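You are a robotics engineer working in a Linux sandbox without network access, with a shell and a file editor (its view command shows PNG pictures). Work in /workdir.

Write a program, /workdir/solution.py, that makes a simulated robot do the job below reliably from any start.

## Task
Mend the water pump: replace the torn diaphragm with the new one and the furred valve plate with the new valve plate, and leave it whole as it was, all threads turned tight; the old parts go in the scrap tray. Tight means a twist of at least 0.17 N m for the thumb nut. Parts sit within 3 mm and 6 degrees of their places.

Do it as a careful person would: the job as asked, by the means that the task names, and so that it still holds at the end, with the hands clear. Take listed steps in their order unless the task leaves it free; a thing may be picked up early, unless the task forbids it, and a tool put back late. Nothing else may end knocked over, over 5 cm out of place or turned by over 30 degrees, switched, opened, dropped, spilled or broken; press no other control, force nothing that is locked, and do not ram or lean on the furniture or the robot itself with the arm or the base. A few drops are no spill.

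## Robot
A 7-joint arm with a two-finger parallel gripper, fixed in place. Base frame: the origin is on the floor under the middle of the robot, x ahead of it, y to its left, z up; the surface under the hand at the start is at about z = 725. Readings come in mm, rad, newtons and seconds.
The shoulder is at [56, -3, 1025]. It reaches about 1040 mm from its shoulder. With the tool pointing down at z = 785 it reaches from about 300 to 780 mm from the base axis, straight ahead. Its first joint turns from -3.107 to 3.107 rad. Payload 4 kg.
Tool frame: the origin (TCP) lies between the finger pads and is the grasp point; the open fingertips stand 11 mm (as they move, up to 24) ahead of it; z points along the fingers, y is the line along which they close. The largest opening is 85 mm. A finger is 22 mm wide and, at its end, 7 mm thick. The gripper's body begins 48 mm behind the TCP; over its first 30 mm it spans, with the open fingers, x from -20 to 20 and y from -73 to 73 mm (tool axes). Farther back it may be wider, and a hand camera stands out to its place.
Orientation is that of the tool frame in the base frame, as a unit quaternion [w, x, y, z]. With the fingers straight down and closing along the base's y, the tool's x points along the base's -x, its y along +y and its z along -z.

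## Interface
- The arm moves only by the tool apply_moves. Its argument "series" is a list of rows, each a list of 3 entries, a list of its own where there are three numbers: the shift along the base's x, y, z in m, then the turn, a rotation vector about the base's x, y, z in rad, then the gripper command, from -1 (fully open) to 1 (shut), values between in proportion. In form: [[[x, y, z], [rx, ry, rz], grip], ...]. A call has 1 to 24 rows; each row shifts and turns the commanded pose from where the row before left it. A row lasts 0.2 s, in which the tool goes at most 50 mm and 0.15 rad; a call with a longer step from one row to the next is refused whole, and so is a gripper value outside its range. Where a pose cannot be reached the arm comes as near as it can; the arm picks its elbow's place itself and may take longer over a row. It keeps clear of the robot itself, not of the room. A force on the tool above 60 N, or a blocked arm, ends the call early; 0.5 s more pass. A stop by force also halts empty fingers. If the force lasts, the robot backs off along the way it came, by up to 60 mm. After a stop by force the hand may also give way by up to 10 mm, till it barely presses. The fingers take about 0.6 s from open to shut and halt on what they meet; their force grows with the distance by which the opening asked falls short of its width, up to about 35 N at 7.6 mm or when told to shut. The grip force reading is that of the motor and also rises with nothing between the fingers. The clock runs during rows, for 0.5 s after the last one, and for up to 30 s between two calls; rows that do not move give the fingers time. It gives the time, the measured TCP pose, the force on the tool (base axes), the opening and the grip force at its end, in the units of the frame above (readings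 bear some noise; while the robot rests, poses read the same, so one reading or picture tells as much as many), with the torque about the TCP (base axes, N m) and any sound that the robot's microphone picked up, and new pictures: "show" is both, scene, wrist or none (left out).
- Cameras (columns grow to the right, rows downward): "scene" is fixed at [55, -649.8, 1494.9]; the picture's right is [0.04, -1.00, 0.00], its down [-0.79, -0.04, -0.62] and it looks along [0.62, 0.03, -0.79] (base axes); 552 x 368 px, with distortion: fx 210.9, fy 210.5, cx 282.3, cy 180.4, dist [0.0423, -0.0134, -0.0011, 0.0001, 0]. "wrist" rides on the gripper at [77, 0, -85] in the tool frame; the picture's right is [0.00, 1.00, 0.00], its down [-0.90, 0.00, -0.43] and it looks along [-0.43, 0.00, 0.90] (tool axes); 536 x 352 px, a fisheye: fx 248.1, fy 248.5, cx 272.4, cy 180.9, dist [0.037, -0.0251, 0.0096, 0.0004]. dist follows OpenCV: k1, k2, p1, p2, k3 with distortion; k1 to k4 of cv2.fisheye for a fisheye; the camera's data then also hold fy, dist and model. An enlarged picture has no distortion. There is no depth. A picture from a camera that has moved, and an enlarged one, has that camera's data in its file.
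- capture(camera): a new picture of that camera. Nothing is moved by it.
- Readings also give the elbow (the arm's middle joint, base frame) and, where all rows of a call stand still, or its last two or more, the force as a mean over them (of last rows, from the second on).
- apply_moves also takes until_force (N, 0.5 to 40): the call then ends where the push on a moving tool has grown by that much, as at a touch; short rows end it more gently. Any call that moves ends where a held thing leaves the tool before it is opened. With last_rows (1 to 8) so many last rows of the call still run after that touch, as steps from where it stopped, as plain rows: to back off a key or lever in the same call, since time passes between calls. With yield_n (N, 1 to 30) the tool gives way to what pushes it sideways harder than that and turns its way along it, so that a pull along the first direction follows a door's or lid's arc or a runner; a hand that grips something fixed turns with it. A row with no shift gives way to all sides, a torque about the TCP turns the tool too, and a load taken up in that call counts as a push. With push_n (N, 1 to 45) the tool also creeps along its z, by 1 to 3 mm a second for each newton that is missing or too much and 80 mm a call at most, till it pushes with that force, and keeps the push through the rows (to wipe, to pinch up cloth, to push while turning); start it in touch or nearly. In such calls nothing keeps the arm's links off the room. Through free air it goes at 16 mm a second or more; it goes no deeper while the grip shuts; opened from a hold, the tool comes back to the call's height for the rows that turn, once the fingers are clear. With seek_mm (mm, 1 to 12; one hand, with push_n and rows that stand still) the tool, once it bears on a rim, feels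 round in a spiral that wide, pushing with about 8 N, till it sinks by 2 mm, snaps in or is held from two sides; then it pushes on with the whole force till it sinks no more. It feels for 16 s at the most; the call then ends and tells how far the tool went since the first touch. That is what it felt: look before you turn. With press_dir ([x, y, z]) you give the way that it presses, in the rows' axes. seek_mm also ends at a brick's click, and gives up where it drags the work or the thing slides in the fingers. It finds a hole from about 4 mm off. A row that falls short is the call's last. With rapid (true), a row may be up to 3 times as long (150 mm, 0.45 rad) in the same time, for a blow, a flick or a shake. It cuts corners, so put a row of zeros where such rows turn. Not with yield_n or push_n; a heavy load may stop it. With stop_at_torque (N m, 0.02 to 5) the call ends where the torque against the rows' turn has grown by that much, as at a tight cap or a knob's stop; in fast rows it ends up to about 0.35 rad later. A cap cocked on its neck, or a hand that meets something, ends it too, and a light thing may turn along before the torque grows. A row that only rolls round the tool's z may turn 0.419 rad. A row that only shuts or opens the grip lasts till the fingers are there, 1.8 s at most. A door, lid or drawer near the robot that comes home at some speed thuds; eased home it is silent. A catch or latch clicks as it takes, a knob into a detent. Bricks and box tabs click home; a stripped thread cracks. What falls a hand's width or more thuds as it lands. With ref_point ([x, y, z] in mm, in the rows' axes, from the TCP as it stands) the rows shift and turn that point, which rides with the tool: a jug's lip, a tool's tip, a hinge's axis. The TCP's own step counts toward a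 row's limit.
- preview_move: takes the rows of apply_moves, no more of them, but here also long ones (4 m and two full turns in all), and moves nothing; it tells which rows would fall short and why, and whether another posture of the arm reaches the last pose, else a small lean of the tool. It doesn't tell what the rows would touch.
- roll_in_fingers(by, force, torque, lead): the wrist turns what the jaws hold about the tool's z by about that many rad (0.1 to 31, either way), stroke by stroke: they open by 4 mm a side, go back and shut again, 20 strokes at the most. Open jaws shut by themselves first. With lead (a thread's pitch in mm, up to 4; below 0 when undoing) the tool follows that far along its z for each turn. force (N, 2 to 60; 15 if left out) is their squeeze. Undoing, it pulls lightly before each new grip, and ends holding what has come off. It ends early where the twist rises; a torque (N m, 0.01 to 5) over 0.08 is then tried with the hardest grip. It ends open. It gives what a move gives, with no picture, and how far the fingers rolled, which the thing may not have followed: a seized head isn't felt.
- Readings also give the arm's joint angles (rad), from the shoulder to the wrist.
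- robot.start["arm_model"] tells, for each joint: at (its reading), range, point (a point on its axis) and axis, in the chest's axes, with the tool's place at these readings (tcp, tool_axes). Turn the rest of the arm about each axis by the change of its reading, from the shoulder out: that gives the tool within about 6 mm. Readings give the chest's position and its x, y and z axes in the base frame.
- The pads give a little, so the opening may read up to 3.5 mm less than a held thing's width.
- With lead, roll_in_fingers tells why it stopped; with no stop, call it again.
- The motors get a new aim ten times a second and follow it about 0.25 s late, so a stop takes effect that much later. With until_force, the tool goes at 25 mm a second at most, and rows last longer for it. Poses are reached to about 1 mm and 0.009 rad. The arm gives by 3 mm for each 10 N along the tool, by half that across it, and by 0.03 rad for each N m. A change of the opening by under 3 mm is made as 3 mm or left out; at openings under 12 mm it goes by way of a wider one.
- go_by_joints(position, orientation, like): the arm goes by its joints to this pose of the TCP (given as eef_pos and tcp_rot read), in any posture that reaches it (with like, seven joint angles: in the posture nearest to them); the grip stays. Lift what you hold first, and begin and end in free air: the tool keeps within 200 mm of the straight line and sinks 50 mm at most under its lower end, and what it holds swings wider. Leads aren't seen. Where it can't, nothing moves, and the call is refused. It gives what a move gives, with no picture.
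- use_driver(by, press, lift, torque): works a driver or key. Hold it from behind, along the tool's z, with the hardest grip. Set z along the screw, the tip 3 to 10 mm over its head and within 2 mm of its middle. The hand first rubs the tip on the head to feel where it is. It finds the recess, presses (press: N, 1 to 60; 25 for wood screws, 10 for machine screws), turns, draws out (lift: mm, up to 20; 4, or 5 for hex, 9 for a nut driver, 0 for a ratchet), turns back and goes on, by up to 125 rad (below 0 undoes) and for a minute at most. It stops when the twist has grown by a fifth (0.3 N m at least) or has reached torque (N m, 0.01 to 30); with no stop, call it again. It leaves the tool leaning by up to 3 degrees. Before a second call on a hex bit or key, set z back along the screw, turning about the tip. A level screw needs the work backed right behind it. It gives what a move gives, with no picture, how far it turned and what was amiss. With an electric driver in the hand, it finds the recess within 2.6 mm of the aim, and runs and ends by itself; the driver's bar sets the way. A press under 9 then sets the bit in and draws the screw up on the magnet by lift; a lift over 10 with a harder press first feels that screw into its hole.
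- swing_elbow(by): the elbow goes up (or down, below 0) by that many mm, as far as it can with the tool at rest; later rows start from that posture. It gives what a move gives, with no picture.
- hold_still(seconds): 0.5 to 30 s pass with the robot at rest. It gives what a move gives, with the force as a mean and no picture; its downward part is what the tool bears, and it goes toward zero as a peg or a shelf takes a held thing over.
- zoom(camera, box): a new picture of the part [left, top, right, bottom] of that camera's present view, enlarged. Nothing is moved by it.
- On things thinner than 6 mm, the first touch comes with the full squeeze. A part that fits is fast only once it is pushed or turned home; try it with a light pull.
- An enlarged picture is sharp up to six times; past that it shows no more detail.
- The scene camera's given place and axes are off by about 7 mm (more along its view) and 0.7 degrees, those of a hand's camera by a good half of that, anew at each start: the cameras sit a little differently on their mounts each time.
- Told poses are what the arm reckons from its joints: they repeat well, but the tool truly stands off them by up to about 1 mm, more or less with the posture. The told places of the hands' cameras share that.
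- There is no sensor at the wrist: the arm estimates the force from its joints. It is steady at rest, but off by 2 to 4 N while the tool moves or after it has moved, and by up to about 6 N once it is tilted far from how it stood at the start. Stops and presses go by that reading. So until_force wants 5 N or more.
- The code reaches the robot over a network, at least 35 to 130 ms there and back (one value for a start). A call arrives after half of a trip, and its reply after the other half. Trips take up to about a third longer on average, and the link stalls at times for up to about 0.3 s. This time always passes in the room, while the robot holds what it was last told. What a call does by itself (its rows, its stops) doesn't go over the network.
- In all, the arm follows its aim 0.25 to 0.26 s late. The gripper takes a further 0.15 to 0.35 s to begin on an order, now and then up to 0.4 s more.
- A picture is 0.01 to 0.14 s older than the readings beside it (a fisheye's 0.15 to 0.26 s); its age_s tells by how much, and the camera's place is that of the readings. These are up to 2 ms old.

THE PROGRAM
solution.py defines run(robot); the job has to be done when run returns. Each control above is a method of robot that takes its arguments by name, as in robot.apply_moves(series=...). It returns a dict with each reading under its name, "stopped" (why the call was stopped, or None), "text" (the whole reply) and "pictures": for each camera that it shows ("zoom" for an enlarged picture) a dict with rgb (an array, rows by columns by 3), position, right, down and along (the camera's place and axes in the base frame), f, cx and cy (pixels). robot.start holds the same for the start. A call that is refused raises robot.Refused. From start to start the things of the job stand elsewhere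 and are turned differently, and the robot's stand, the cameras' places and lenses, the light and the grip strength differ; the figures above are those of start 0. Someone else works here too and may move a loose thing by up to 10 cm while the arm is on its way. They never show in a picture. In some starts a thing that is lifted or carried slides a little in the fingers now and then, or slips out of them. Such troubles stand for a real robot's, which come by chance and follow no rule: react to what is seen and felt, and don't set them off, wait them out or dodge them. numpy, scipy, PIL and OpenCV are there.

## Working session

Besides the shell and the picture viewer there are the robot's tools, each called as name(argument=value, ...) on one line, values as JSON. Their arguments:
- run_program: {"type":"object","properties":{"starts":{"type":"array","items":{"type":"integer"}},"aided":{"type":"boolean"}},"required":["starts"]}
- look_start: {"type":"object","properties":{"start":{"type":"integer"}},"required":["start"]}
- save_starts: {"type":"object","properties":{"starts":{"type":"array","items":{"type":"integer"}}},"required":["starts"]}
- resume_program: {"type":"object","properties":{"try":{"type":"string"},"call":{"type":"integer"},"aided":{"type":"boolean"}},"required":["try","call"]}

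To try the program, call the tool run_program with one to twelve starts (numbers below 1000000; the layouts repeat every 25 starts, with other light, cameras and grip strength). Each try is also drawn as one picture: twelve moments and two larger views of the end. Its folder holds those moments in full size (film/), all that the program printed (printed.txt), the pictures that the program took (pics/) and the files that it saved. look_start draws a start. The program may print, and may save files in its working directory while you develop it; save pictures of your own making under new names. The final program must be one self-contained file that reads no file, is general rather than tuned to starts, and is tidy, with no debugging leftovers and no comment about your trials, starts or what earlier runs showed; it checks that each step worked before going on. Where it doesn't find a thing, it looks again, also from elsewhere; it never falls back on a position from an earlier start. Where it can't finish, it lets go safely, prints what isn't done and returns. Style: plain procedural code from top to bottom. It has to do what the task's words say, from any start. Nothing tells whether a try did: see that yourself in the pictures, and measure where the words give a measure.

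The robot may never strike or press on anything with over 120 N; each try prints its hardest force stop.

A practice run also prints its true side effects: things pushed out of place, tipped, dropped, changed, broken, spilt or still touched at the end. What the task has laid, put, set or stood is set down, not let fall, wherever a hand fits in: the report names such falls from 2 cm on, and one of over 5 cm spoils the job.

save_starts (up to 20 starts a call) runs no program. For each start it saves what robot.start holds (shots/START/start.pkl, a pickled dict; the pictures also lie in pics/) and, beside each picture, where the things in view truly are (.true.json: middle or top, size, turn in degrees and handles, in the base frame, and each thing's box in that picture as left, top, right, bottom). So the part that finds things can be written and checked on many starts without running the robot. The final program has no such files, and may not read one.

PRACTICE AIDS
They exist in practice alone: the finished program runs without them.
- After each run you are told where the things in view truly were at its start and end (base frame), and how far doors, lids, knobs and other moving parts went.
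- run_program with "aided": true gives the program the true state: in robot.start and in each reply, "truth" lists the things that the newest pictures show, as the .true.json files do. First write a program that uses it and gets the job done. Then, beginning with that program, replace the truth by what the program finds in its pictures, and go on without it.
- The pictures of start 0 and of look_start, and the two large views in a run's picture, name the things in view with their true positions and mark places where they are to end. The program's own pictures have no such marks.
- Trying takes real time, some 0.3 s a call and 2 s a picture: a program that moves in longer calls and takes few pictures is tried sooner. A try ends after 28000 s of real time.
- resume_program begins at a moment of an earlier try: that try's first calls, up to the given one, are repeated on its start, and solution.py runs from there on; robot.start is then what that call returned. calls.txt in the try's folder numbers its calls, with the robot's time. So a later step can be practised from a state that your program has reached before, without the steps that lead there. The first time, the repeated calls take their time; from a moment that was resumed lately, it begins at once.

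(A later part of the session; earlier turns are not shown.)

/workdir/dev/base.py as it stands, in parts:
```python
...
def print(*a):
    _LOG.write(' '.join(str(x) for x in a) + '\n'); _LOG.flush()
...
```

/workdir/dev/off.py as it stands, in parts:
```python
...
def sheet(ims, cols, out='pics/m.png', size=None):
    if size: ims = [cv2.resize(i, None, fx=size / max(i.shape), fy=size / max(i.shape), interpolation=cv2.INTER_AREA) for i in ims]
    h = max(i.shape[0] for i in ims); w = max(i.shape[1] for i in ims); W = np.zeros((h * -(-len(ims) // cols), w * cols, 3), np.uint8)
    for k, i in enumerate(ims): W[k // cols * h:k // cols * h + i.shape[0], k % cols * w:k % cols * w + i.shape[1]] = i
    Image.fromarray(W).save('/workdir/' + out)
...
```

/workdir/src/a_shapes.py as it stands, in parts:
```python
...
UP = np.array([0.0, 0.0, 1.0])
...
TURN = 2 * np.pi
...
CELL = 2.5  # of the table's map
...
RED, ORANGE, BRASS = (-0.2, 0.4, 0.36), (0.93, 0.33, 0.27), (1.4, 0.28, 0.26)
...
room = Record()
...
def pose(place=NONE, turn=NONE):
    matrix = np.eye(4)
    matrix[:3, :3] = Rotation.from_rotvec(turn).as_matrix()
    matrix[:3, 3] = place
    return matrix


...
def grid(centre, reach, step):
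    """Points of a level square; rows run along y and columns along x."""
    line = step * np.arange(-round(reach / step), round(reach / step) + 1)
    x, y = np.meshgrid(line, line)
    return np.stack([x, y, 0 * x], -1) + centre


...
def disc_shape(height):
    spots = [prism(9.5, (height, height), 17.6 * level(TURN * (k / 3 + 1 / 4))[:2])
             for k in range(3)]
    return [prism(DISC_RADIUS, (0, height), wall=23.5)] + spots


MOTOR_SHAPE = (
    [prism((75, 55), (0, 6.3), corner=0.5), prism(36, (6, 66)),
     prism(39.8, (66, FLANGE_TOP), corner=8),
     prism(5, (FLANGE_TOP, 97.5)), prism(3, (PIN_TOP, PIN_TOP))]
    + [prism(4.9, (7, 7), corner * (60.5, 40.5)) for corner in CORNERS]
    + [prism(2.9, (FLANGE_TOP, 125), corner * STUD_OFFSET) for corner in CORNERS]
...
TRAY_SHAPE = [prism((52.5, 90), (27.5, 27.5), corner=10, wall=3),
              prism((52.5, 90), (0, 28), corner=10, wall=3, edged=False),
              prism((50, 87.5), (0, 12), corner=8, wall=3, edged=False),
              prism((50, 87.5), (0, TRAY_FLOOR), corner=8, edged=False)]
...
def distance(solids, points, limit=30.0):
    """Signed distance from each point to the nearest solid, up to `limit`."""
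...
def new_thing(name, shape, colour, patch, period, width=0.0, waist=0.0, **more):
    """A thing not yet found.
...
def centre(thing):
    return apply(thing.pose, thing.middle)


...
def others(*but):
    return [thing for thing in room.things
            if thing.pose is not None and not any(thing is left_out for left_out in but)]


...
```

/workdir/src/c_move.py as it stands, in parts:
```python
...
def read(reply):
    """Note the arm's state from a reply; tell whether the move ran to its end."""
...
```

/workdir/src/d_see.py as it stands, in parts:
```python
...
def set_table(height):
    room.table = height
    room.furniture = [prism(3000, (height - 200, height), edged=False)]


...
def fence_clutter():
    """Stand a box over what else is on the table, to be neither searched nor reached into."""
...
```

```bash
cd /workdir && cat src/e_handle.py
```

```text
# ------------------------------------------------------------------- places

def new_place(base, frames, entry, slack, lean, costs=0.0):
    """Where a thing may end: any of `frames` on the thing `base`, or on the table.

    It may meet the base from `entry` mm above on, and can slide the last `slack` mm by
    itself. The hand may lean there by `lean`. Some frames may cost more than others.
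    """
    return Record(base=base, frames=np.array(frames), entry=entry, slack=slack, lean=lean,
                  costs=costs)


def goals_of(place):
    return place.base.pose @ place.frames if place.base else place.frames


def all_round(place=NONE):
    return np.array([pose(place, UP * TURN * k / 24) for k in range(24)])


def spare_place(thing, slope=0.0):
    """A roomy spot of bare table near the pump, for the thing upright or tipped by `slope`."""
    space = room.space
    for other in others(thing):
        space = np.minimum(space, length((room.cells - centre(other))[..., :2]) - other.radius)
    out = length((room.cells - SHOULDER)[..., :2])
    costs = (length(room.cells - room.pump.pose[:3, 3]) - np.minimum(room.space, 110)
             + 8 * np.maximum(thing.radius + 48 - space, 0)
             + 5 * np.maximum(np.abs(out - 550) - (50 if slope else 110), 0))
    best = np.unravel_index(costs.argmin(), costs.shape)
    if space[best] < thing.radius + 15:
        raise Stuck(f"there is no room to put the {thing.name} down")
    tipped = pose(turn=[slope, 0, 0])
    lowest = apply(tipped, thing.skin)[:, 2].min()
    stances = tipped @ alike(thing)[::1 if thing.period else 4] if slope else [tipped]
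    frames = all_round(room.cells[best] - UP * lowest)
    later = np.tile(righting_costs(thing, frames @ tipped), len(stances)) if 1 < slope < 2 else 0.0
    return new_place(None, [frame @ stance for stance in stances for frame in frames],
                     4, 7, 0.85, later)


def righting_costs(thing, frames):
    """How hard it will be to stand the thing up from each of these poses on its side."""
    moving, fixed = body(hand_shape(thing.width + 14)), body(solids_of(others(thing)))
    costs = []
    for frame in frames:
        top, above = bearing(frame[:3, 2]), apply(frame, UP * thing.waist) + UP * 15
        hand = downward(top + np.pi, 0.7, above)
        costs.append(min(4, strain(hand) + crowding(hand, moving, fixed)))
    return costs


def tray_place(thing):
    """The spots along the tray's middle that leave room for a second disc."""
    slots = [np.array([0, along, TRAY_FLOOR]) for along in (-50, -17, 17, 50)]
    free = [slot for slot in slots
            if all(length(apply(room.tray.pose, slot) - centre(other)) > 62
                   for other in others(thing, room.tray))]
    if not free:
        raise Stuck("there is no room in the scrap tray")
    frames = np.concatenate([all_round(slot) for slot in free])
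    return new_place(room.tray, [*frames, *(frames @ overturned(thing))], 24, 7, 0.7)


def seat_place(thing, seat, tip, lean=0.0):
    """A seat on the pump, reached over a pin or studs that end at the height `tip`."""
    frames = [seat] if thing is room.head else seat @ alike(thing)
    entry = tip - seat[2, 3]
    return new_place(room.pump, frames, entry, min(entry - 4, 14), lean)


# ----------------------------------------------------------------- handling

def grasps_of(thing):
    """Poses of the hand in the thing's frame, and what each costs for being a poor hold."""
    deepest = min(7.5, thing.waist - 1.5) - fingertip(thing.width)
    leans = np.radians(np.arange(-180, 180, 5))
    holds = [(downward(side, lean, UP * thing.waist) @ pose([7 * np.sin(2 * lean), 0, 0]), 0.0)
             for side in thing.sides for lean in leans]
    if askew(thing) and abs(2 * thing.middle[2] - thing.width) < 2:
        by_the_ends = pose(thing.middle, [TURN / 4, 0, 0])
        holds += [(by_the_ends @ downward(side, lean), 1.0) for side in (0, np.pi) for lean in leans]
    options = [(hand @ pose(UP * (deepest - short)), cost + 0.1 * short) for hand, cost in holds
               if tilt(thing.pose @ hand) > np.pi - 1.05 for short in (0, 1.5, 3, 4.5, 6)]
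    return [np.array(column) for column in zip(*options)] or (np.zeros((0, 4, 4)), np.zeros(0))


def hover(thing, hand):
    """The hand drawn back from its grasp till the fingertips are clear above the thing."""
    top = apply(thing.pose, thing.skin)[:, 2].max()
    if over_pump(thing):
        top = max(top, room.table + STUD_TOP)
    below = top + 14 - apply(hand, UP * fingertip(thing.width))[2] + 11 * abs(hand[2, 0])
    return hand @ pose(-UP * below / abs(hand[2, 2]))


def over_pump(thing):
    return length((centre(thing) - centre(room.pump))[:2]) < 50 and centre(thing)[2] > room.table + 60


def crowding(hand, moving, fixed):
    """A cost for the hand's nearness to things; infinite where it would run into them."""
    there, above, behind = gaps([hand, shifted(hand, UP * 6), hand @ pose(-UP * 30)], moving, fixed)
    gap = min(above, behind)
    if gap < 1.5 or (there < 0.8 and not arm.held):
        return np.inf
    return 0.04 * max(0, 7 - gap) ** 2


def awkwardness(hands, most_lean):
    leans = np.pi - tilt(hands)
    return np.where(leans < most_lean, strain(hands) + 3 * leans ** 2 + 4 * leans ** 4, np.inf)


def plan(thing, place):
    """The easiest grasp and goal that take the thing to the place, or None."""
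    goals = goals_of(place)
    if arm.held:
        grasps, costs = np.linalg.inv(arm.in_hand)[None], np.zeros(1)
    else:
        grasps, costs = grasps_of(thing)
        hands = thing.pose @ grasps
        costs += awkwardness(hands, np.pi) + 0.03 * length(hands[:, :3, 0] - arm.aim[:3, 0])
        for miss in thing.misses:
            costs += 2 * (length(hands[:, :3, :3] - miss[:3, :3]).max(1) < 0.35)
    ends = goals @ grasps[:, None]
    most_lean = place.lean + (0.16 if arm.held else 0.05)
    costs = costs[:, None] + place.costs + awkwardness(ends, most_lean)
    taking, leaving = body(hand_shape(thing.width + 14)), body(hand_shape(thing.width + 8))
    before, after = body(obstacles()), body(obstacles(thing))
    at_start = {0: 0.0} if arm.held else {}
    best, least, tried = None, np.inf, 0
    for grasp, goal in zip(*np.unravel_index(np.argsort(costs, axis=None), costs.shape)):
        if costs[grasp, goal] >= least or tried > 1000:
            break
        if grasp not in at_start:
            at_start[grasp] = crowding(thing.pose @ grasps[grasp], taking, before)
        cost = costs[grasp, goal] + at_start[grasp]
        if cost < least:
            tried += 1
            cost += crowding(ends[grasp, goal], leaving, after)
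        if cost < least:
            best, least = Record(grasp=grasps[grasp], goal=goals[goal]), cost - 0.02
    return best


def view_in_hand(thing):
    """A close picture of the held thing, in the hand's frame and with any squash undone."""
    view = close_view(centre(thing), 0.95 * thing.radius + 8)
    squash = arm.opening / thing.width if thing.soft else 1
    view.frame = arm.camera @ arm.mount
    view.frame[1, :3] *= squash
    view.screens = hand_shape(arm.opening / squash)
    return view


def fit_in_hand(thing, view, slides=(0,), pivots=(0,)):
    waist = apply(arm.first_hold, UP * thing.waist)
    guesses = [pose(waist - slide * arm.hand[2, :3], [0, pivot, 0]) @ pose(-waist) @ arm.first_hold
               for slide in slides for pivot in pivots]
    return best_fit(view, thing.shape, guesses, 0, (0.7, 0.3, 3, 0.01, 0.08, 0.02))


def take_hold(thing):
    """Shut the fingers on the thing and note how it sits; tell whether it sits well."""
    set_jaws(0)
    if not -5 < arm.opening - thing.width < 3:
        return False
    view = view_in_hand(thing)
    held = np.linalg.inv(view.hand) @ thing.pose
    held[1, 3] -= apply(held, thing.middle)[1]
    play = (3, 0.3, 0.5, 0.02, 0.02, 0.02) if askew(thing) else (3, 0.2, 0, 0, 0, 0.02)
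    fit = best_fit(view, thing.shape, [shifted(held, [x, 0, 0]) for x in range(-6, 7)], 0, play)
    if fit.share < thing.sure - 0.2 or abs((fit.pose - held)[0, 3]) > 4.5:
        return False
    arm.held, thing.on = thing, None
    arm.in_hand = arm.first_hold = fit.pose
    arm.first_fit = fit_in_hand(thing, view)
    return True


def check_hold(thing):
    """See how the thing has slid in the fingers since they shut; tell whether it shows."""
    view = view_in_hand(thing)
    fit = fit_in_hand(thing, view, np.arange(-2, 13))
    if fit.share < 0.7 * arm.first_fit.share:
        fit = fit_in_hand(thing, view, np.arange(-2, 13), np.arange(-0.6, 0.7, 0.1))
    if fit.share < 0.5 * arm.first_fit.share:
        return False
    arm.in_hand = fit.pose @ np.linalg.inv(arm.first_fit.pose) @ arm.first_hold
    thing.pose = arm.hand @ arm.in_hand
    return True


def lift(thing):
    """Draw the held thing straight up, off any pin or stud; tell whether it came freely."""
    lowest = apply(thing.pose, thing.skin)[:, 2].min()
    by = max(8, room.table + STUD_TOP + 4 - lowest) if over_pump(thing) else 8
    return rise(by, 4, until_force=15)


def let_go(thing):
    """Open the fingers and draw them back from the thing."""
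    arm.held = None
    set_jaws(thing.width + 8)
    back = hover(thing, arm.aim)
    follow(way(arm.aim, back, 12) + [back])


def pick(thing, place):
    """Take the thing up in a grasp that suits the place; tell whether that worked."""
    choice = plan(thing, place)
    if not choice:
        return False
    travel(hover(thing, thing.pose @ choice.grasp), thing.width + 14)
    expected = centre(thing)
    if not refresh(thing):
        if thing.on and not watch(thing.on):
            find_again(thing.on)
        if length(centre(thing) - expected) < 3:
            find_again(thing)
        return False
    choice = plan(thing, place)
    if not choice or length(centre(thing) - expected) > 3:
        return False
    hand = thing.pose @ choice.grasp
    thing.misses.append(hand)
    if length(turn_between(arm.aim, hand)) > 0.3:
        travel(hover(thing, hand))
    if not glide(hand @ pose(-UP * 2), 3.5, until_force=6):
        glide(hover(thing, hand), 12)
        return False
    settle(hand)
    if take_hold(thing) and (lift(thing) or lift(thing)):
        thing.misses.clear()
        return True
    if arm.held:
        glide(hand, 2, until_force=6)
    let_go(thing)
    return False


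def lower(thing, goal, place):
    """Lower the held thing to the goal by feel; tell whether it may be let go there."""
    hand = goal @ np.linalg.inv(arm.in_hand)
    settle(shifted(hand, UP * (place.entry + 3)))
    for force in (6, 7, 9):
        rise(hand[2, 3] - 5 - arm.aim[2, 3], 1.5, until_force=force)
        left = thing.pose[2, 3] - goal[2, 3]
        if left < 2.2 or (left > place.entry - 3 and force > 6):
            break
    if left < max(2.2, place.slack):
        return True
    rise(hand[2, 3] + place.entry + 14 - arm.aim[2, 3], 4)
    return False


def bring(thing, place):
    """Carry the held thing to the place and lower it there; tell whether it sits."""
    misses = 0
    for _ in range(10):
        choice = plan(thing, place)
        if not choice:
            return False
        travel(shifted(choice.goal @ choice.grasp, UP * (place.entry + 14)))
        if place.base:
            expected = centre(place.base)
            if not watch(place.base):
                return False
            if length(centre(place.base) - expected) > 5:
                continue
        if not check_hold(thing) and place.base is room.pump:
            return False
        choice = plan(thing, place)
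        aside = 1.5 * level(2.4 * misses) if misses > 1 else NONE
        if choice and lower(thing, shifted(choice.goal, aside), place):
            return True
        misses += 1
        if place.base is not room.pump and misses > 1:
            break
    return False


def watch(base):
    """Make sure of the pump or the tray from where the hand is; tell whether it shows."""
    lay_flat(base, room.table)
    top = apply(base.pose, 1.6 * base.middle)
    return (refresh(base, close_view(top, 0.85 * base.radius if base is room.tray else 72))
            or refresh(base, close_view(top, base.radius + 30), 40))


def release(thing, place):
    """Let go of the thing at the place, and see how it has come to rest."""
    let_go(thing)
    if tilt(thing.pose) < 0.25:
        lay_flat(thing, goals_of(place)[0][2, 3] if place.base else room.table)
    on_pump = place.base is room.pump
    view = close_view(centre(thing), 68 if on_pump else thing.radius + 12)
    if on_pump:
        refresh(room.pump, view)
    fit = best_fit(unglinted(view, thing, tilt(thing.pose)), thing.shape, [thing.pose], 8,
                   (3, 3, 2, 0.04, 0.04, 0.1), solids_of(others(thing)))
    if fit.share < thing.sure - thing.doubt:
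        find_again(thing)
    elif tilt(fit.pose) > 0.07 or abs(fit.pose[2, 3] - thing.pose[2, 3]) > 2.5:
        thing.pose = at_rest(thing, fit.pose, view.frame[:3, 3]) if not on_pump else fit.pose
    else:
        refresh(thing, view)


def in_tray(thing):
    inside = apply(np.linalg.inv(room.tray.pose) @ thing.pose, thing.skin)
    return np.all(np.abs(inside) < (53, 90, 30))


def sits(thing, place):
    """Whether the thing is at the place: anyhow in the tray, upright, or true in its seat."""
    if place.base is room.tray:
        return in_tray(thing)
    return not askew(thing) and (not place.base or any(
        length((goal - thing.pose)[:3, 3]) < 2.4 and length(turn_between(goal, thing.pose)) < 0.07
        for goal in goals_of(place)))


def way_down(thing):
    """The spare place that leaves the thing as near to upright as one grasp can."""
    for slope in (0, 0.15, *(thing.lying + np.array([0, -0.35, 0.3, 0.6])), np.pi):
        place = spare_place(thing, slope)
        if plan(thing, place):
            return place
    raise Stuck(f"the hand can't get at the {thing.name}")


def set_aside(thing):
    """Put the held thing down on a spare spot of the table."""
    for _ in range(4):
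        place = way_down(thing)
        if bring(thing, place):
            release(thing, place)
            return
        room.space[length(room.cells - place.frames[0][:3, 3]) < 50] = 0
    raise Stuck(f"the {thing.name} could not be put down")


def fetch(thing, place_for):
    """Take the thing to its place and hold it there, whatever befalls it; give the place.

    Where no one grasp suits both ends, it is put down and taken anew in between.
    """
    for _ in range(24):
        try:
            place = place_for(thing)
            if (askew(thing) and place.base is room.pump) or not plan(thing, place):
                if arm.held or pick(thing, way_down(thing)):
                    set_aside(thing)
            elif arm.held or pick(thing, place):
                if bring(thing, place):
                    return place
                set_aside(thing)
                if place.base:
                    find_again(place.base)
        except Slipped:
            find_again(thing)
        except Blocked:
            unwind()
    raise Stuck(f"the {thing.name} could not be brought to its place")


def move(thing, place_for):
    """Take the thing to its place, let go, and see that it lies there as it should."""
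    for _ in range(4):
        place = fetch(thing, place_for)
        release(thing, place)
        if sits(thing, place):
            thing.on = place.base
            return
    raise Stuck(f"the {thing.name} does not sit in its place")
```

```bash
cd /workdir && cat src/f_job.py; cat dev/harness.py dev/x_drop.py
```

```text
# --------------------------------------------------------------- thumb nuts

def stud_seat(stud, up=0.0):
    """A nut's frame on the pump, `up` mm short of tight."""
    return pose([*CORNERS[stud] * STUD_OFFSET, FLANGE_TOP + BOSS_TOP + up])


def turning_pose(stud, heading):
    """The hand on a stud's axis, with its fingertips just clear of the pump head."""
    height = FLANGE_TOP + BLOCK_TOP + fingertip(25) + 1.8
    return downward(heading, 0, apply(room.pump.pose, np.append(CORNERS[stud] * STUD_OFFSET, height)))


def swivel(point, by, step):
    """Poses of the hand as it turns round the upright through the point."""
    return [pose(point, UP * by * part) @ pose(-point) @ arm.aim
            for part in np.linspace(0, 1, int(abs(by) / step) + 2)]


def roll(opening, by):
    """Set the jaws, then roll by up to `by`, as far as the wrist goes; give how far."""
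    by = np.clip(by, -WRIST_STOP - arm.roll, WRIST_STOP - arm.roll)
    arm.asked = opening
    quick, slow = (swivel(arm.aim[:3, 3], by, step) for step in (0.41, 0.14))
    try:
        free = follow(quick + quick[-1:] * 3)
    except arm.robot.Refused:  # long rows are taken only right round the tool's axis
        free = follow(slow)
    if not free:
        raise Stuck("the hand met something while turning a thumb nut")
    for _ in range(4):
        if length(turn_between(arm.hand, arm.aim)) < 0.06:
            break
        follow([arm.aim])
    return abs(by)


def unscrew(nut, stud):
    """Turn a nut off its stud, and end holding it."""
    heading = bearing(centre(nut) - SHOULDER) - 2.4
    for _ in range(4):
        travel(shifted(turning_pose(stud, heading), UP * 22), nut.width + 12)
        expected = centre(nut)
        if not watch(room.pump):
            find_again(room.pump)
        elif length(centre(nut) - expected) < 3 and glide(
                shifted(turning_pose(stud, heading), UP), 3.5, until_force=6):
            break
    else:
        raise Stuck("the fingers do not get round a thumb nut")
    settle(turning_pose(stud, heading))
    to_go = THREAD_LENGTH / PITCH * TURN - 0.4  # the last stroke frees it, so it is never let go loose
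    for _ in range(24):
        roll(nut.width + 8, -TURN)
        if to_go > 0.3:
            to_go -= roll(0, to_go)
            continue
        roll(0, TURN)
        start = arm.aim
        if rise(9, 1, until_force=7):
            nut.pose = shifted(room.pump.pose @ stud_seat(stud, THREAD_LENGTH), UP * 9)
            return
        glide(start, 3)
    raise Stuck("a thumb nut does not come off")


def take_off(nut, stud):
    """Unscrew a nut and stand it on the table."""
    unscrew(nut, stud)
    nut.on = None
    if not take_hold(nut):
        if arm.opening > nut.width / 2:
            rise(-12, 1.5, until_force=6)
            let_go(nut)
        find_again(nut)
    move(nut, spare_place)


def bears_twist():
    """Try the nut between the fingers with the twist asked for; tell whether it stands."""
    reply = arm.robot.roll_in_fingers(by=0.6, force=35, torque=TIGHT, lead=PITCH)
    read(reply)
    arm.asked = arm.opening
    return "torque asked for" in str(reply["stopped"]) and abs(reply["fingers rolled"]) < 0.3


def tighten(nut, stud):
    """Turn down the nut that the hand holds on a stud; tell whether it gets tight.

    The last of the turns are spare: the fingers slide round a nut that is tight.
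    """
    arm.held = None
    rise(-0.7)
    first_turn = min(3.0, arm.roll + WRIST_STOP)
    follow(swivel(centre(nut), -first_turn, 0.14))
    to_go = (THREAD_LENGTH / PITCH + 0.6) * TURN - first_turn
    for _ in range(5):
        set_jaws(nut.width + 8)
        settle(turning_pose(stud, bearing(arm.aim[:3, 0])))
        while to_go > 1.2:
            roll(nut.width + 8, TURN)
            to_go -= roll(0, -to_go)
            if arm.opening < nut.width / 2:
                raise Slipped("a thumb nut fell off its stud")
        nut.pose, nut.on = room.pump.pose @ stud_seat(stud), room.pump
        if bears_twist():
            return True
        to_go = 4.0
    return False


def is_down(nut):
    """Whether the nut is seen to bear on the pump head, from here or from elsewhere."""
    for aside in (np.pi, 1.7, -1.7, None):
        top = apply(room.pump.pose, UP * STUD_TOP)
        view = close_view(top, 70)
        if refresh(room.pump, view):
            fit = best_fit(view, nut.shape, [shifted(nut.pose, UP * up) for up in range(8)], 0,
                           (0.3, 0.3, 3, 0.01, 0.01, 0), solids_of(others(nut)))
            if fit.share > nut.sure - 0.1 and abs(fit.pose[2, 3] - nut.pose[2, 3]) < 2:
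                return True
        if aside is not None:
            look_from(top + 110 * level(bearing(top - SHOULDER) + aside) + UP * 170, top)
    return False


def put_on(nut, stud):
    """Set a nut on a stud and turn it down; tell whether it ends tight on the pump head."""
    for _ in range(3):
        if nut.on:
            take_off(nut, stud)
        fetch(nut, lambda part: seat_place(part, stud_seat(stud, THREAD_LENGTH), STUD_TOP))
        try:
            tight = tighten(nut, stud)
        except Slipped:
            find_again(nut)
            continue
        let_go(nut)
        if tight and is_down(nut):
            return True
    return False


# ------------------------------------------------------------------ the job

def begin(robot):
    """Note the arm's state, and list the pump as it is put together."""
    vars(arm).update(robot=robot, held=None, asked=WIDEST, mount=np.eye(4))
    read(robot.start)
    arm.camera = np.linalg.inv(arm.hand) @ view_of(robot.start["pictures"]["wrist"]).told
    room.things, room.tint = [], np.array([0.15, 0.23, 4.85])
    set_table(ROUGH_TABLE)
    room.pump = new_thing("pump", MOTOR_SHAPE, RED, 30, TURN / 2, sure=0.38, pose=np.eye(4))
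    room.head = new_thing("pump head", HEAD_SHAPE, RED, 30, TURN / 2, 34, 41.5, sure=0.4,
                          sides=(TURN / 4, -TURN / 4), pose=pose(UP * FLANGE_TOP), on=room.pump)
    room.nuts = [new_thing("thumb nut", NUT_SHAPE, BRASS, 25, 0, 24.5, 20,
                           lying=1.31, pose=stud_seat(stud), on=room.pump) for stud in range(4)]
    room.tray = new_thing("scrap tray", TRAY_SHAPE, YELLOW, 130, TURN / 2, sure=0.38)


def scrap(disc, height):
    """Take the uppermost disc out of the pump and lay it in the tray; give its seat."""
    seat = pose(UP * height)
    top = apply(room.pump.pose, UP * height)
    for aside in (np.pi, 1.7, -1.7):
        if not look_from(top + 35 * level(bearing(top - SHOULDER) + aside) + UP * 210, top):
            continue
        disc.pose = room.pump.pose @ seat
        view = close_view(top, 68)
        if not refresh(room.pump, view):
            find_again(room.pump)
            continue
        fit = best_fit(view, disc.shape, [room.pump.pose @ seat @ spin for spin in spins(disc)], 3,
                       STANDING, solids_of(others(disc)))
        if fit.share > disc.sure:
            disc.pose, disc.on = fit.pose, room.pump
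            spin = bearing(fit.pose[:3, 0]) - bearing(room.pump.pose[:3, 0])
            move(disc, tray_place)
            return pose(UP * height, UP * spin)
    raise Stuck(f"the {disc.name} is not to be seen in the pump")


def check_scrap(disc):
    """See that the disc still lies in the tray, and lay it back if it doesn't."""
    place = centre(disc)
    look_from(place - 60 * level(bearing(place - SHOULDER)) + UP * 240, place)
    if not watch(room.tray):
        find_again(room.tray)
    if not refresh(disc):
        find_again(disc)
    if not in_tray(disc):
        move(disc, tray_place)


def mend(to_do):
    """Do the steps of the job, striking each off `to_do` when it is done."""
    new_diaphragm = new_disc("new diaphragm", 10, ORANGE, fresh=True, soft=True)
    new_plate = new_disc("new valve plate", 12, BLUE, fresh=True)
    old_diaphragm = new_disc("torn diaphragm", 10, GREY, soft=True)
    old_plate = new_disc("furred valve plate", 12, GREY)

    measure_pump()
    map_table()
    for thing in (room.tray, new_plate, new_diaphragm):
        find(thing, centre(room.pump), False)
    fence_clutter()
    to_do.pop(0)

    for stud, nut in enumerate(room.nuts):
        take_off(nut, stud)
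    move(room.head, spare_place)
    to_do.pop(0)

    old_diaphragm.pose, old_diaphragm.on = room.pump.pose @ pose(UP * FLANGE_TOP), room.pump
    plate_seat = scrap(old_plate, FLANGE_TOP + 10)
    diaphragm_seat = scrap(old_diaphragm, FLANGE_TOP)
    to_do.pop(0)

    move(new_diaphragm, lambda disc: seat_place(disc, diaphragm_seat, PIN_TOP, 0.3))
    move(new_plate, lambda disc: seat_place(disc, plate_seat, PIN_TOP, 0.3))
    to_do.pop(0)

    move(room.head, lambda head: seat_place(head, pose(UP * FLANGE_TOP), STUD_TOP))
    to_do.pop(0)

    if not all([put_on(nut, stud) for stud, nut in enumerate(room.nuts)]):
        raise Stuck("a thumb nut does not get tight")
    to_do.pop(0)

    check_scrap(old_plate)
    check_scrap(old_diaphragm)
    to_do.pop(0)


def withdraw():
    """Put down what is still held, and take the hand up and clear of the work."""
    thing = arm.held
    try:
        if thing:
            set_aside(thing)
    except Stuck:
        if arm.held:
            arm.held = None
            rise(room.table - arm.aim[2, 3], 3, until_force=6)
    if arm.asked == 0:
        set_jaws(min(WIDEST, arm.opening + 8))
    glide(raised(arm.aim, room.table + 320), 20)


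def run(robot):
    to_do = ["find the pump, the new parts and the scrap tray",
             "take off the thumb nuts and the pump head",
             "lay the old valve plate and diaphragm in the scrap tray",
             "fit the new diaphragm and valve plate",
             "put the pump head back",
             "put the thumb nuts back and turn them tight",
             "see that the old parts still lie in the scrap tray"]
    begin(robot)
    try:
        mend(to_do)
        print("The pump is mended.")
    except (Stuck, robot.Refused) as trouble:
        print(f"Stopped: {trouble}. Not done: {'; '.join(to_do)}.")
    withdraw()


# ======================================================== development harness
import time as _time, pickle as _pickle, traceback as _tb
_LOG = open('log.txt', 'w'); _H = Record(depth=0, clock=0, calls=0, truth=[], pics=0, t0=_time.time(), picks=0, fits=[], drop=None, dropped=0, strokes=[], rolled=None)
np.set_printoptions(precision=1, suppress=True, linewidth=200)
def _log(*a):
    _LOG.write(f'{_H.clock:6.0f} #{_H.calls:<4}' + ' ' * _H.depth + ' '.join(str(x) for x in a) + '\n'); _LOG.flush()
class _Robot:
    def __init__(s, r): s.r = r; s.start = r.start; s.Refused = r.Refused; _H.truth = r.start.get('truth', [])
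    def __getattr__(s, n):
        def call(**kw):
            r = getattr(s.r, n)(**kw); _H.calls += 1; _H.clock = r.get('clock', _H.clock); _H.truth = r.get('truth', _H.truth)
            _H.rolled = r.get('fingers rolled')
            if r.get('stopped') and 'as much as was asked' not in r['stopped'] and 'torque asked' not in r['stopped']: _log('!STOP', r['stopped'][:150], r.get('ft_force'))
            if 'as much as was asked' in str(r.get('stopped')): _H.fits.append(f"F{r['ft_force']}z{r['eef_pos'][2]}".replace(' ', ''))
            for k in r:
                if 'out of reach' in k: _log('!SHORT', r[k], r['joint angles'])
                if any(w in k for w in ('sound', 'heard', 'microphone', 'thud')): _log('!SOUND', k, r[k])
            if 'ft_force' in r and length(np.array(r['ft_force'])) > 16: _log('!FORCE', r['ft_force'], r['eef_pos'])
            for p in r.get('pictures', {}).values(): p['call'] = _H.calls
            return r
        return call
def _true(thing):
    if thing.pose is None: return 'nopose'
    name = {'pump': 'pump motor', 'scrap tray': 'scrap'}.get(thing.name, thing.name); c = centre(thing)
    ts = [t for t in _H.truth if t['name'] == name]
    s = f'at{c} tilt{np.degrees(tilt(thing.pose)):.0f}'
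    if not ts: return s
    t = min(ts, key=lambda t: length(np.array(t.get('centre', t.get('top'))) - c)); e = c - t.get('centre', t.get('top'))
    y = np.degrees(wrapped(bearing(thing.pose[:3, 0]) - np.radians(t['yaw']), thing.period)) if thing.period else 0
    return s + f" err{e} dyaw{y:.1f} truetilt{t.get('tilt')}"
def _fmt(x):
    if isinstance(x, Record): return getattr(x, 'name', None) or (f'fit{x.share:.2f}' if hasattr(x, 'share') else '')
    if isinstance(x, (float, np.floating)): return f'{x:.2f}'
    if isinstance(x, (bool, np.bool_, int, str)): return str(x)
    if isinstance(x, np.ndarray) and x.shape == (3,): return str(x)
    if isinstance(x, list) and len(x) < 14: return '[' + ' '.join(_fmt(y) for y in x) + ']'
    return ''
def _hand():
    return f'hand{arm.hand[:3, 3]} lean{180 - np.degrees(tilt(arm.hand)):.0f} j7={arm.roll:.2f}/{posture(arm.hand).roll:.2f} w={arm.opening}'
def _wrap(name, enter=False, extra=None):
    f = globals()[name]
    def g(*a, **k):
        if enter: _log('>', name, *[_fmt(x) for x in a])
        _H.depth += 1; t = _time.time(); n = len(_H.fits)
        try: r = f(*a, **k)
        except Exception as e: _H.depth -= 1; _log('<', name, 'RAISED', repr(e), _hand()); raise
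        _H.depth -= 1
        th = [x for x in a if isinstance(x, Record) and hasattr(x, 'name')]
        _log('<' if enter else '-', name, *[_fmt(x) for x in a], '=', _fmt(r), *([_true(th[0])] if th and name not in ('plan', 'fits_at', 'sightings') else []), extra(r, *a) if extra else '', '' if enter else ' '.join(x if k == 0 or name != 'fits_at' else x[2:5] for k, x in enumerate(_H.fits[n:])), f'{_time.time() - t:.0f}s' if _time.time() - t > 6 else '')
        return r
    globals()[name] = g
_best_fit = best_fit
def best_fit(view, *a, **k):
    r = _best_fit(view, *a, **k); _H.fits.append(f"q{r.share:.2f}@{view.picture.get('call')}")
    with open('fits.pkl', 'ab') as f: _pickle.dump((view.picture.get('call'), view.frame, arm.opening, a[0], a[1][:1], a[2:], k, r, _H.truth), f)
    return r
def _plan_info(r, thing, place):
    if not r: return 'NONE'
    a, b = thing.pose @ r.grasp, r.goal @ r.grasp
    return f'lean {180 - np.degrees(tilt(a)):.0f}>{180 - np.degrees(tilt(b)):.0f} roll {posture(a).roll:.1f}>{posture(b).roll:.1f} goal{r.goal[:3, 3]}'
for _n in ('find_pump', 'find', 'take_off', 'move', 'scrap', 'put_on', 'pick', 'bring', 'set_aside', 'find_again', 'withdraw', 'release'): _wrap(_n, True)
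def _strokes(*a):
    s = ' '.join(_H.strokes); _H.strokes = []; return 'STROKES ' + s
for _n in ('unscrew', 'tighten'): _wrap(_n, True, _strokes)
for _n in ('spot_pump', 'fits_at', 'refresh', 'sits', 'is_down', 'check_hold'): _wrap(_n)
def _nut_here():
    ts = [t for t in _H.truth if t['name'] == 'thumb nut' and length(np.array(t['centre'])[:2] - arm.hand[:2, 3]) < 12]
    return [(t['centre'][2], t['yaw']) for t in ts]
_wrap('bears_twist', extra=lambda r: f'{_H.rolled} {_nut_here()}')
_roll = roll
def roll(o, by):
    r = _roll(o, by)
    if o == 0: _H.strokes.append(f'{np.sign(by) * r:.1f}{_nut_here()}'.replace(' ', '').replace('.0,', ',').replace('.0)', ')').replace('[', '').replace(']', ''))
    return r
_unwind = unwind
def unwind():
    _log('!UNWIND', _hand()); _unwind()
for _n in ('lower', 'take_hold', 'lift'): _wrap(_n, extra=lambda r, *a: _hand())
_plan = plan
def plan(thing, place):
    t = _time.time(); r = _plan(thing, place); s = _plan_info(r, thing, place)
    if s[:12] != getattr(_H, 'last', '')[:12] or _time.time() - t > 8: _log('- plan', thing.name, f'slope{np.degrees(tilt(place.frames[0])):.0f}', s, f'{_time.time() - t:.0f}s')
    _H.last = s
    return r
_wrap('feel_height', extra=lambda r: f'table {room.table:.1f}')
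_wrap('calibrate', extra=lambda r: f'{_true(room.pump)} mount {arm.mount[:3, 3]} {np.degrees(turn_between(np.eye(4), arm.mount)) * 10}')
def _map_info(r):
    im = np.dstack([np.clip(room.space * 2, 0, 255), room.top * 100, (distance(room.furniture[1:], room.cells + UP * 10) < 0) * 255]).astype(np.uint8); cv2.imwrite('map.png', im)
    return [(s.frame[:3, 3], s.half, round(np.degrees(bearing(s.frame[:3, 0])))) for s in room.furniture[1:]], [(t['centre'], t['yaw']) for t in _H.truth if t['name'] == 'leaflet']
_wrap('map_table', extra=_map_info)
_run = run
def run(robot):
    try: _run(_Robot(robot))
    except Exception: _log(_tb.format_exc()); print('CRASH', _tb.format_exc()[-300:])
    _log('END', f'{_time.time() - _H.t0:.0f}s real')
_rng = None
_travel, _follow = travel, follow
def travel(target, opening=None):
    global _rng
    if _rng is None: _rng = np.random.default_rng(int(arm.robot.start['pictures']['wrist']['rgb'].sum()))
    thing = arm.held
    if thing and _H.dropped < 7 and getattr(thing, 'drops', 0) < 2 and _rng.random() < (0.3 if 'nut' in thing.name else 0.45):
        path = sum(route(target, body(hand_shape(arm.opening) + placed(arm.held.shape, arm.in_hand)), 0), [])
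        ks = [k for k, p in enumerate(path) if p[2, 3] > room.table + 80]
        if ks:
            k = ks[_rng.integers(len(ks))]; _H.dropped += 1; thing.drops = getattr(thing, 'drops', 0) + 1
            follow(path[:k + 1]); arm.held = None; set_jaws(thing.width + 8); set_jaws(0)
            _log('!DROP', thing.name, f'row {k}/{len(path)}', _true(thing), 'pump', centre(room.pump))
            raise Slipped('induced')
    return _travel(target, opening)
```

```bash
cd /workdir && cat dev/off.py dev/ed.py && ls runs | tail -15 && ls runs/019_start100 && grep -n "map_table\|< find " runs/019_start100/log.txt | head
```

```text
import sys, glob, pickle, time, os
import numpy as np
np.set_printoptions(precision=2, suppress=True, linewidth=200)
exec(''.join(open(f).read() for f in sorted(glob.glob('/workdir/src/*.py'))))
from PIL import Image
U = np.array([1, -1, 0]) / 2**.5; V = np.array([1, 1, 0]) / 2**.5
CAM = np.eye(4); CAM[:3, :3] = np.array([[0, 1, 0], [-.9029, 0, -.4297], [-.4297, 0, .9029]]).T; CAM[:3, 3] = [76.9, 0, -84.05]
def load(run, n, mount=np.eye(4), opening=85):
    d = pickle.load(open(f'{run}/{n}.pkl', 'rb')); v = view_of(d, mount)
    v.hand = v.told @ np.linalg.inv(CAM)
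    if opening is not None: v.screens = placed(hand_shape(opening), v.hand)
    try: v.truth = pickle.load(open(f'{run}/{n}.tru', 'rb'))
    except OSError: pass
    return v
def pumppose(run):
    P = np.array([t for t in pickle.load(open(f'{run}/cal0.tru', 'rb')) if t['name'] == 'pump head'][0]['centre'])
    return pose(U * round(P @ U / 5) * 5 + V * round(P @ V / 5) * 5 + UP * 725, UP * np.radians(-135))
WHOLE = MOTOR_SHAPE + placed(HEAD_SHAPE, pose(UP * 82)) + sum([placed(NUT_SHAPE, pose([*(c * 30), 115])) for c in CORNERS], [])
def draw(v, items, scale=1, gamma=1.0):
    im = (255 * (v.picture['rgb'] / 255.) ** gamma).astype(np.uint8); im = cv2.resize(im, None, fx=scale, fy=scale, interpolation=cv2.INTER_CUBIC)
    for k, (shape, frame) in enumerate(items):
        for p in outline(v, shape, frame, [])[1]: cv2.circle(im, tuple(np.round(((p + .5) * scale - .5) * 8).astype(int).tolist()), 8, [(0, 255, 0), (0, 255, 255), (255, 0, 255)][k % 3], -1, cv2.LINE_AA, 3)
    return im
def sheet(ims, cols, out='pics/m.png', size=None):
    if size: ims = [cv2.resize(i, None, fx=size / max(i.shape), fy=size / max(i.shape), interpolation=cv2.INTER_AREA) for i in ims]
    h = max(i.shape[0] for i in ims); w = max(i.shape[1] for i in ims); W = np.zeros((h * -(-len(ims) // cols), w * cols, 3), np.uint8)
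    for k, i in enumerate(ims): W[k // cols * h:k // cols * h + i.shape[0], k % cols * w:k % cols * w + i.shape[1]] = i
    Image.fromarray(W).save('/workdir/' + out)
def err(a, b): return np.r_[a[:3, 3] - b[:3, 3], np.degrees(turn_between(b, a))]
RUNS = sorted(glob.glob('/workdir/runs/00[78]*'))
import json
def picfile(run, call):
    calls = [int(l.split()[0]) for l in open(f'{run}/calls.txt') if l.split()[-1] in ('zoom', 'capture')]
    fs = sorted((f for f in glob.glob(f'{run}/pics/*.png') if '/000_' not in f), key=lambda f: int(os.path.basename(f).split('_')[0]))
    return fs[calls.index(call)]
def picture(run, call):
    f = picfile(run, call); d = json.load(open(f[:-3] + 'json')); d['rgb'] = np.array(Image.open(f).convert('RGB')); return d
def fits(run):
    out = []
    with open(f'{run}/fits.pkl', 'rb') as f:
        while True:
            try: c, frame, opening, shape, guess, args, kw, r, truth = pickle.load(f)
            except EOFError: return out
            out.append(Record(call=c, frame=frame, opening=opening, shape=shape, guess=guess[0], args=args, kw=kw, fit=r, truth=truth, run=run))
def fitview(x):
    v = view_of(picture(x.run, x.call)); v.hand = v.told @ np.linalg.inv(CAM); v.frame = x.frame
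    v.screens = hand_shape(x.opening) if length(x.frame[:3, 3]) < 200 else placed(hand_shape(x.opening), v.hand); return v
def show(items, cols=3, size=480, gamma=0.8):
    ims = []
    for run, call in items:
        run = f'/workdir/runs/{run}'; xs = [x for x in fits(run) if x.call == call]
        if not xs: ims.append(picture(run, call)['rgb']); continue
        xs2 = sorted([x for x in xs if x.fit.share], key=lambda x: -x.fit.merit)[:1]
        ims.append(draw(fitview(xs[0]), [(x.shape, x.fit.pose) for x in xs2], gamma=gamma))
    sheet(ims, cols, size=size)
def sub(p, old, new, n=1):
    p = '/workdir/' + p; s = open(p).read()
    assert s.count(old) >= 1 and (n == 0 or s.count(old) == n), (p, old, s.count(old))
    open(p, 'w').write(s.replace(old, new))
def fn(p, name, new):
    import re
    p = '/workdir/' + p; s = open(p).read()
    a = s.index(f'def {name}('); m = re.search(r'\n\n\n', s[a:]); b = a + m.end() if m else len(s)
    open(p, 'w').write(s[:a] + (new.strip('\n') + '\n\n\n' if new.strip() else '') + s[b:])
013_start86
014_start0
015_start0
019_start100
019_start101
019_start102
019_start103
019_start104
019_start105
019_start106
019_start107
019_start109
019_start110
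019_start111
019_start183
calls.txt
film
film.png
fits.pkl
log.txt
map.png
pics
printed.txt
solution.py
7:    59 #33  - map_table =  ([(array([ 593.1, -805.8,  852.3]), array([ 20. , 228.6, 150. ]), -49)], [([606.0, -813.0, 858.0], -139.0)])  6s
10:    61 #36  < find scrap tray [ 470.2 -498.3  788.1] False =  at[ 258.3 -709.9  739.3] tilt0 err[ 0.3  1.1 10.3] dyaw-0.1 truetiltNone   
13:    63 #39  < find new diaphragm [ 470.2 -498.3  788.1] False =  at[ 388.4 -599.1  730. ] tilt0 err[-0.6 -0.1 -0. ] dyaw-0.6 truetilt0   
16:    65 #42  < find new valve plate [ 470.2 -498.3  788.1] False =  at[ 449.6 -671.5  730.9] tilt0 err[-0.4 -0.5 -0.1] dyaw-0.0 truetilt0   
260:  1179 #464   < find thumb nut [ 440.3 -322.5  890. ] True =  at[ 751.7 -109.8  739.7] tilt42 err[228.7 193.2   2.7] dyaw0.0 truetilt0   9s
273:  1219 #479    < find thumb nut [ 751.7 -109.8  739.7] True =  at[958.9 -22.8 738.8] tilt54 err[435.9 280.2   1.8] dyaw0.0 truetilt0   9s
```

```bash
cd /workdir && cat > dev/t17.py <<'EOF'
exec(open('/workdir/dev/off.py').read())
import re
ims = []
for run in sorted(glob.glob(f'/workdir/runs/{sys.argv[1]}_*')):
    im = cv2.imread(run + '/map.png'); log = open(run + '/log.txt').read()
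    def at(name):
        m = re.search(name + r'.*? at\[([^\]]*)\]', log); return np.array(m.group(1).split(), float) if m else None
    room.things = []; set_table(725.0)
    room.pump = new_thing("pump", MOTOR_SHAPE, RED, 30, TURN / 2, pose=pose([*at('- calibrate')[:2], 725]))
    for n, s in (('scrap tray', TRAY_SHAPE), ('new diaphragm', disc_shape(10)), ('new valve plate', disc_shape(12))):
        p = at('< find ' + n + r' \[')
        if p is not None: new_thing(n, s, RED, 30, 1, pose=pose([*p[:2], 725]))
    room.cells = grid(room.pump.pose[:3, 3], 550, CELL); room.space = im[..., 0] / 2.; room.top = im[..., 1] > 0
    t = time.time(); fence_clutter()
    print(run[-12:], room.pump.pose[:2, 3], [(s.frame[:2, 3], s.half[:2]) for s in room.furniture[1:]], round(time.time() - t, 2))
    out = im.copy(); out[..., 2] |= np.uint8(np.abs(distance(room.furniture[1:], room.cells + UP * 50)) < 4) * 255
    for t in others(): cv2.circle(out, tuple(np.int32((centre(t) - room.cells[0, 0])[:2] / CELL).tolist()), 4, (255, 255, 255), -1)
    ims.append(out[..., ::-1])
sheet(ims, 4, size=330)
EOF
python3 dev/t17.py 019
```

```text
019_start100 [ 470.2 -498.3] [(array([871.9 , -57.54]), array([125.  , 125.95]))] 0.07
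019_start101 [ 364.2 -533.8] [(array([767.39, -92.34]), array([125.01, 125.82]))] 0.04
019_start102 [ 328.9 -498.6] [(array([729.9 , -58.58]), array([124.98, 126.74]))] 0.04
019_start103 [ 434.6 -462.6] [(array([834.85, -23.19]), array([124.01, 126.74]))] 0.04
019_start104 [ 258.5 -498.6] [(array([659.53, -58.79]), array([125.82, 125.67]))] 0.04
019_start105 [ 399.7 -569.1] [(array([ 800.7 , -129.08]), array([124.98, 126.38]))] 0.05
019_start106 [ 293.6 -534.3] [(array([698.51, -96.37]), array([126.7, 126.5]))] 0.04
019_start107 [ 399.7 -427.9] [(array([800.34,  14.2 ]), array([125.  , 125.95]))] 0.04
019_start109 [ 293.8 -462.4] [(array([693.15, -20.83]), array([124.05, 126.48]))] 0.04
019_start110 [ 364.6 -392.3] [(array([766.7 ,  47.61]), array([123.99, 127.32]))] 0.04
019_start111 [ 328.9 -498. ] [(array([735.32, -59.  ]), array([125.8 , 126.01]))] 0.04
019_start183 [ 328.8 -427.9] [(array([733.91,  14.01]), array([125.92, 125.71]))] 0.03
```

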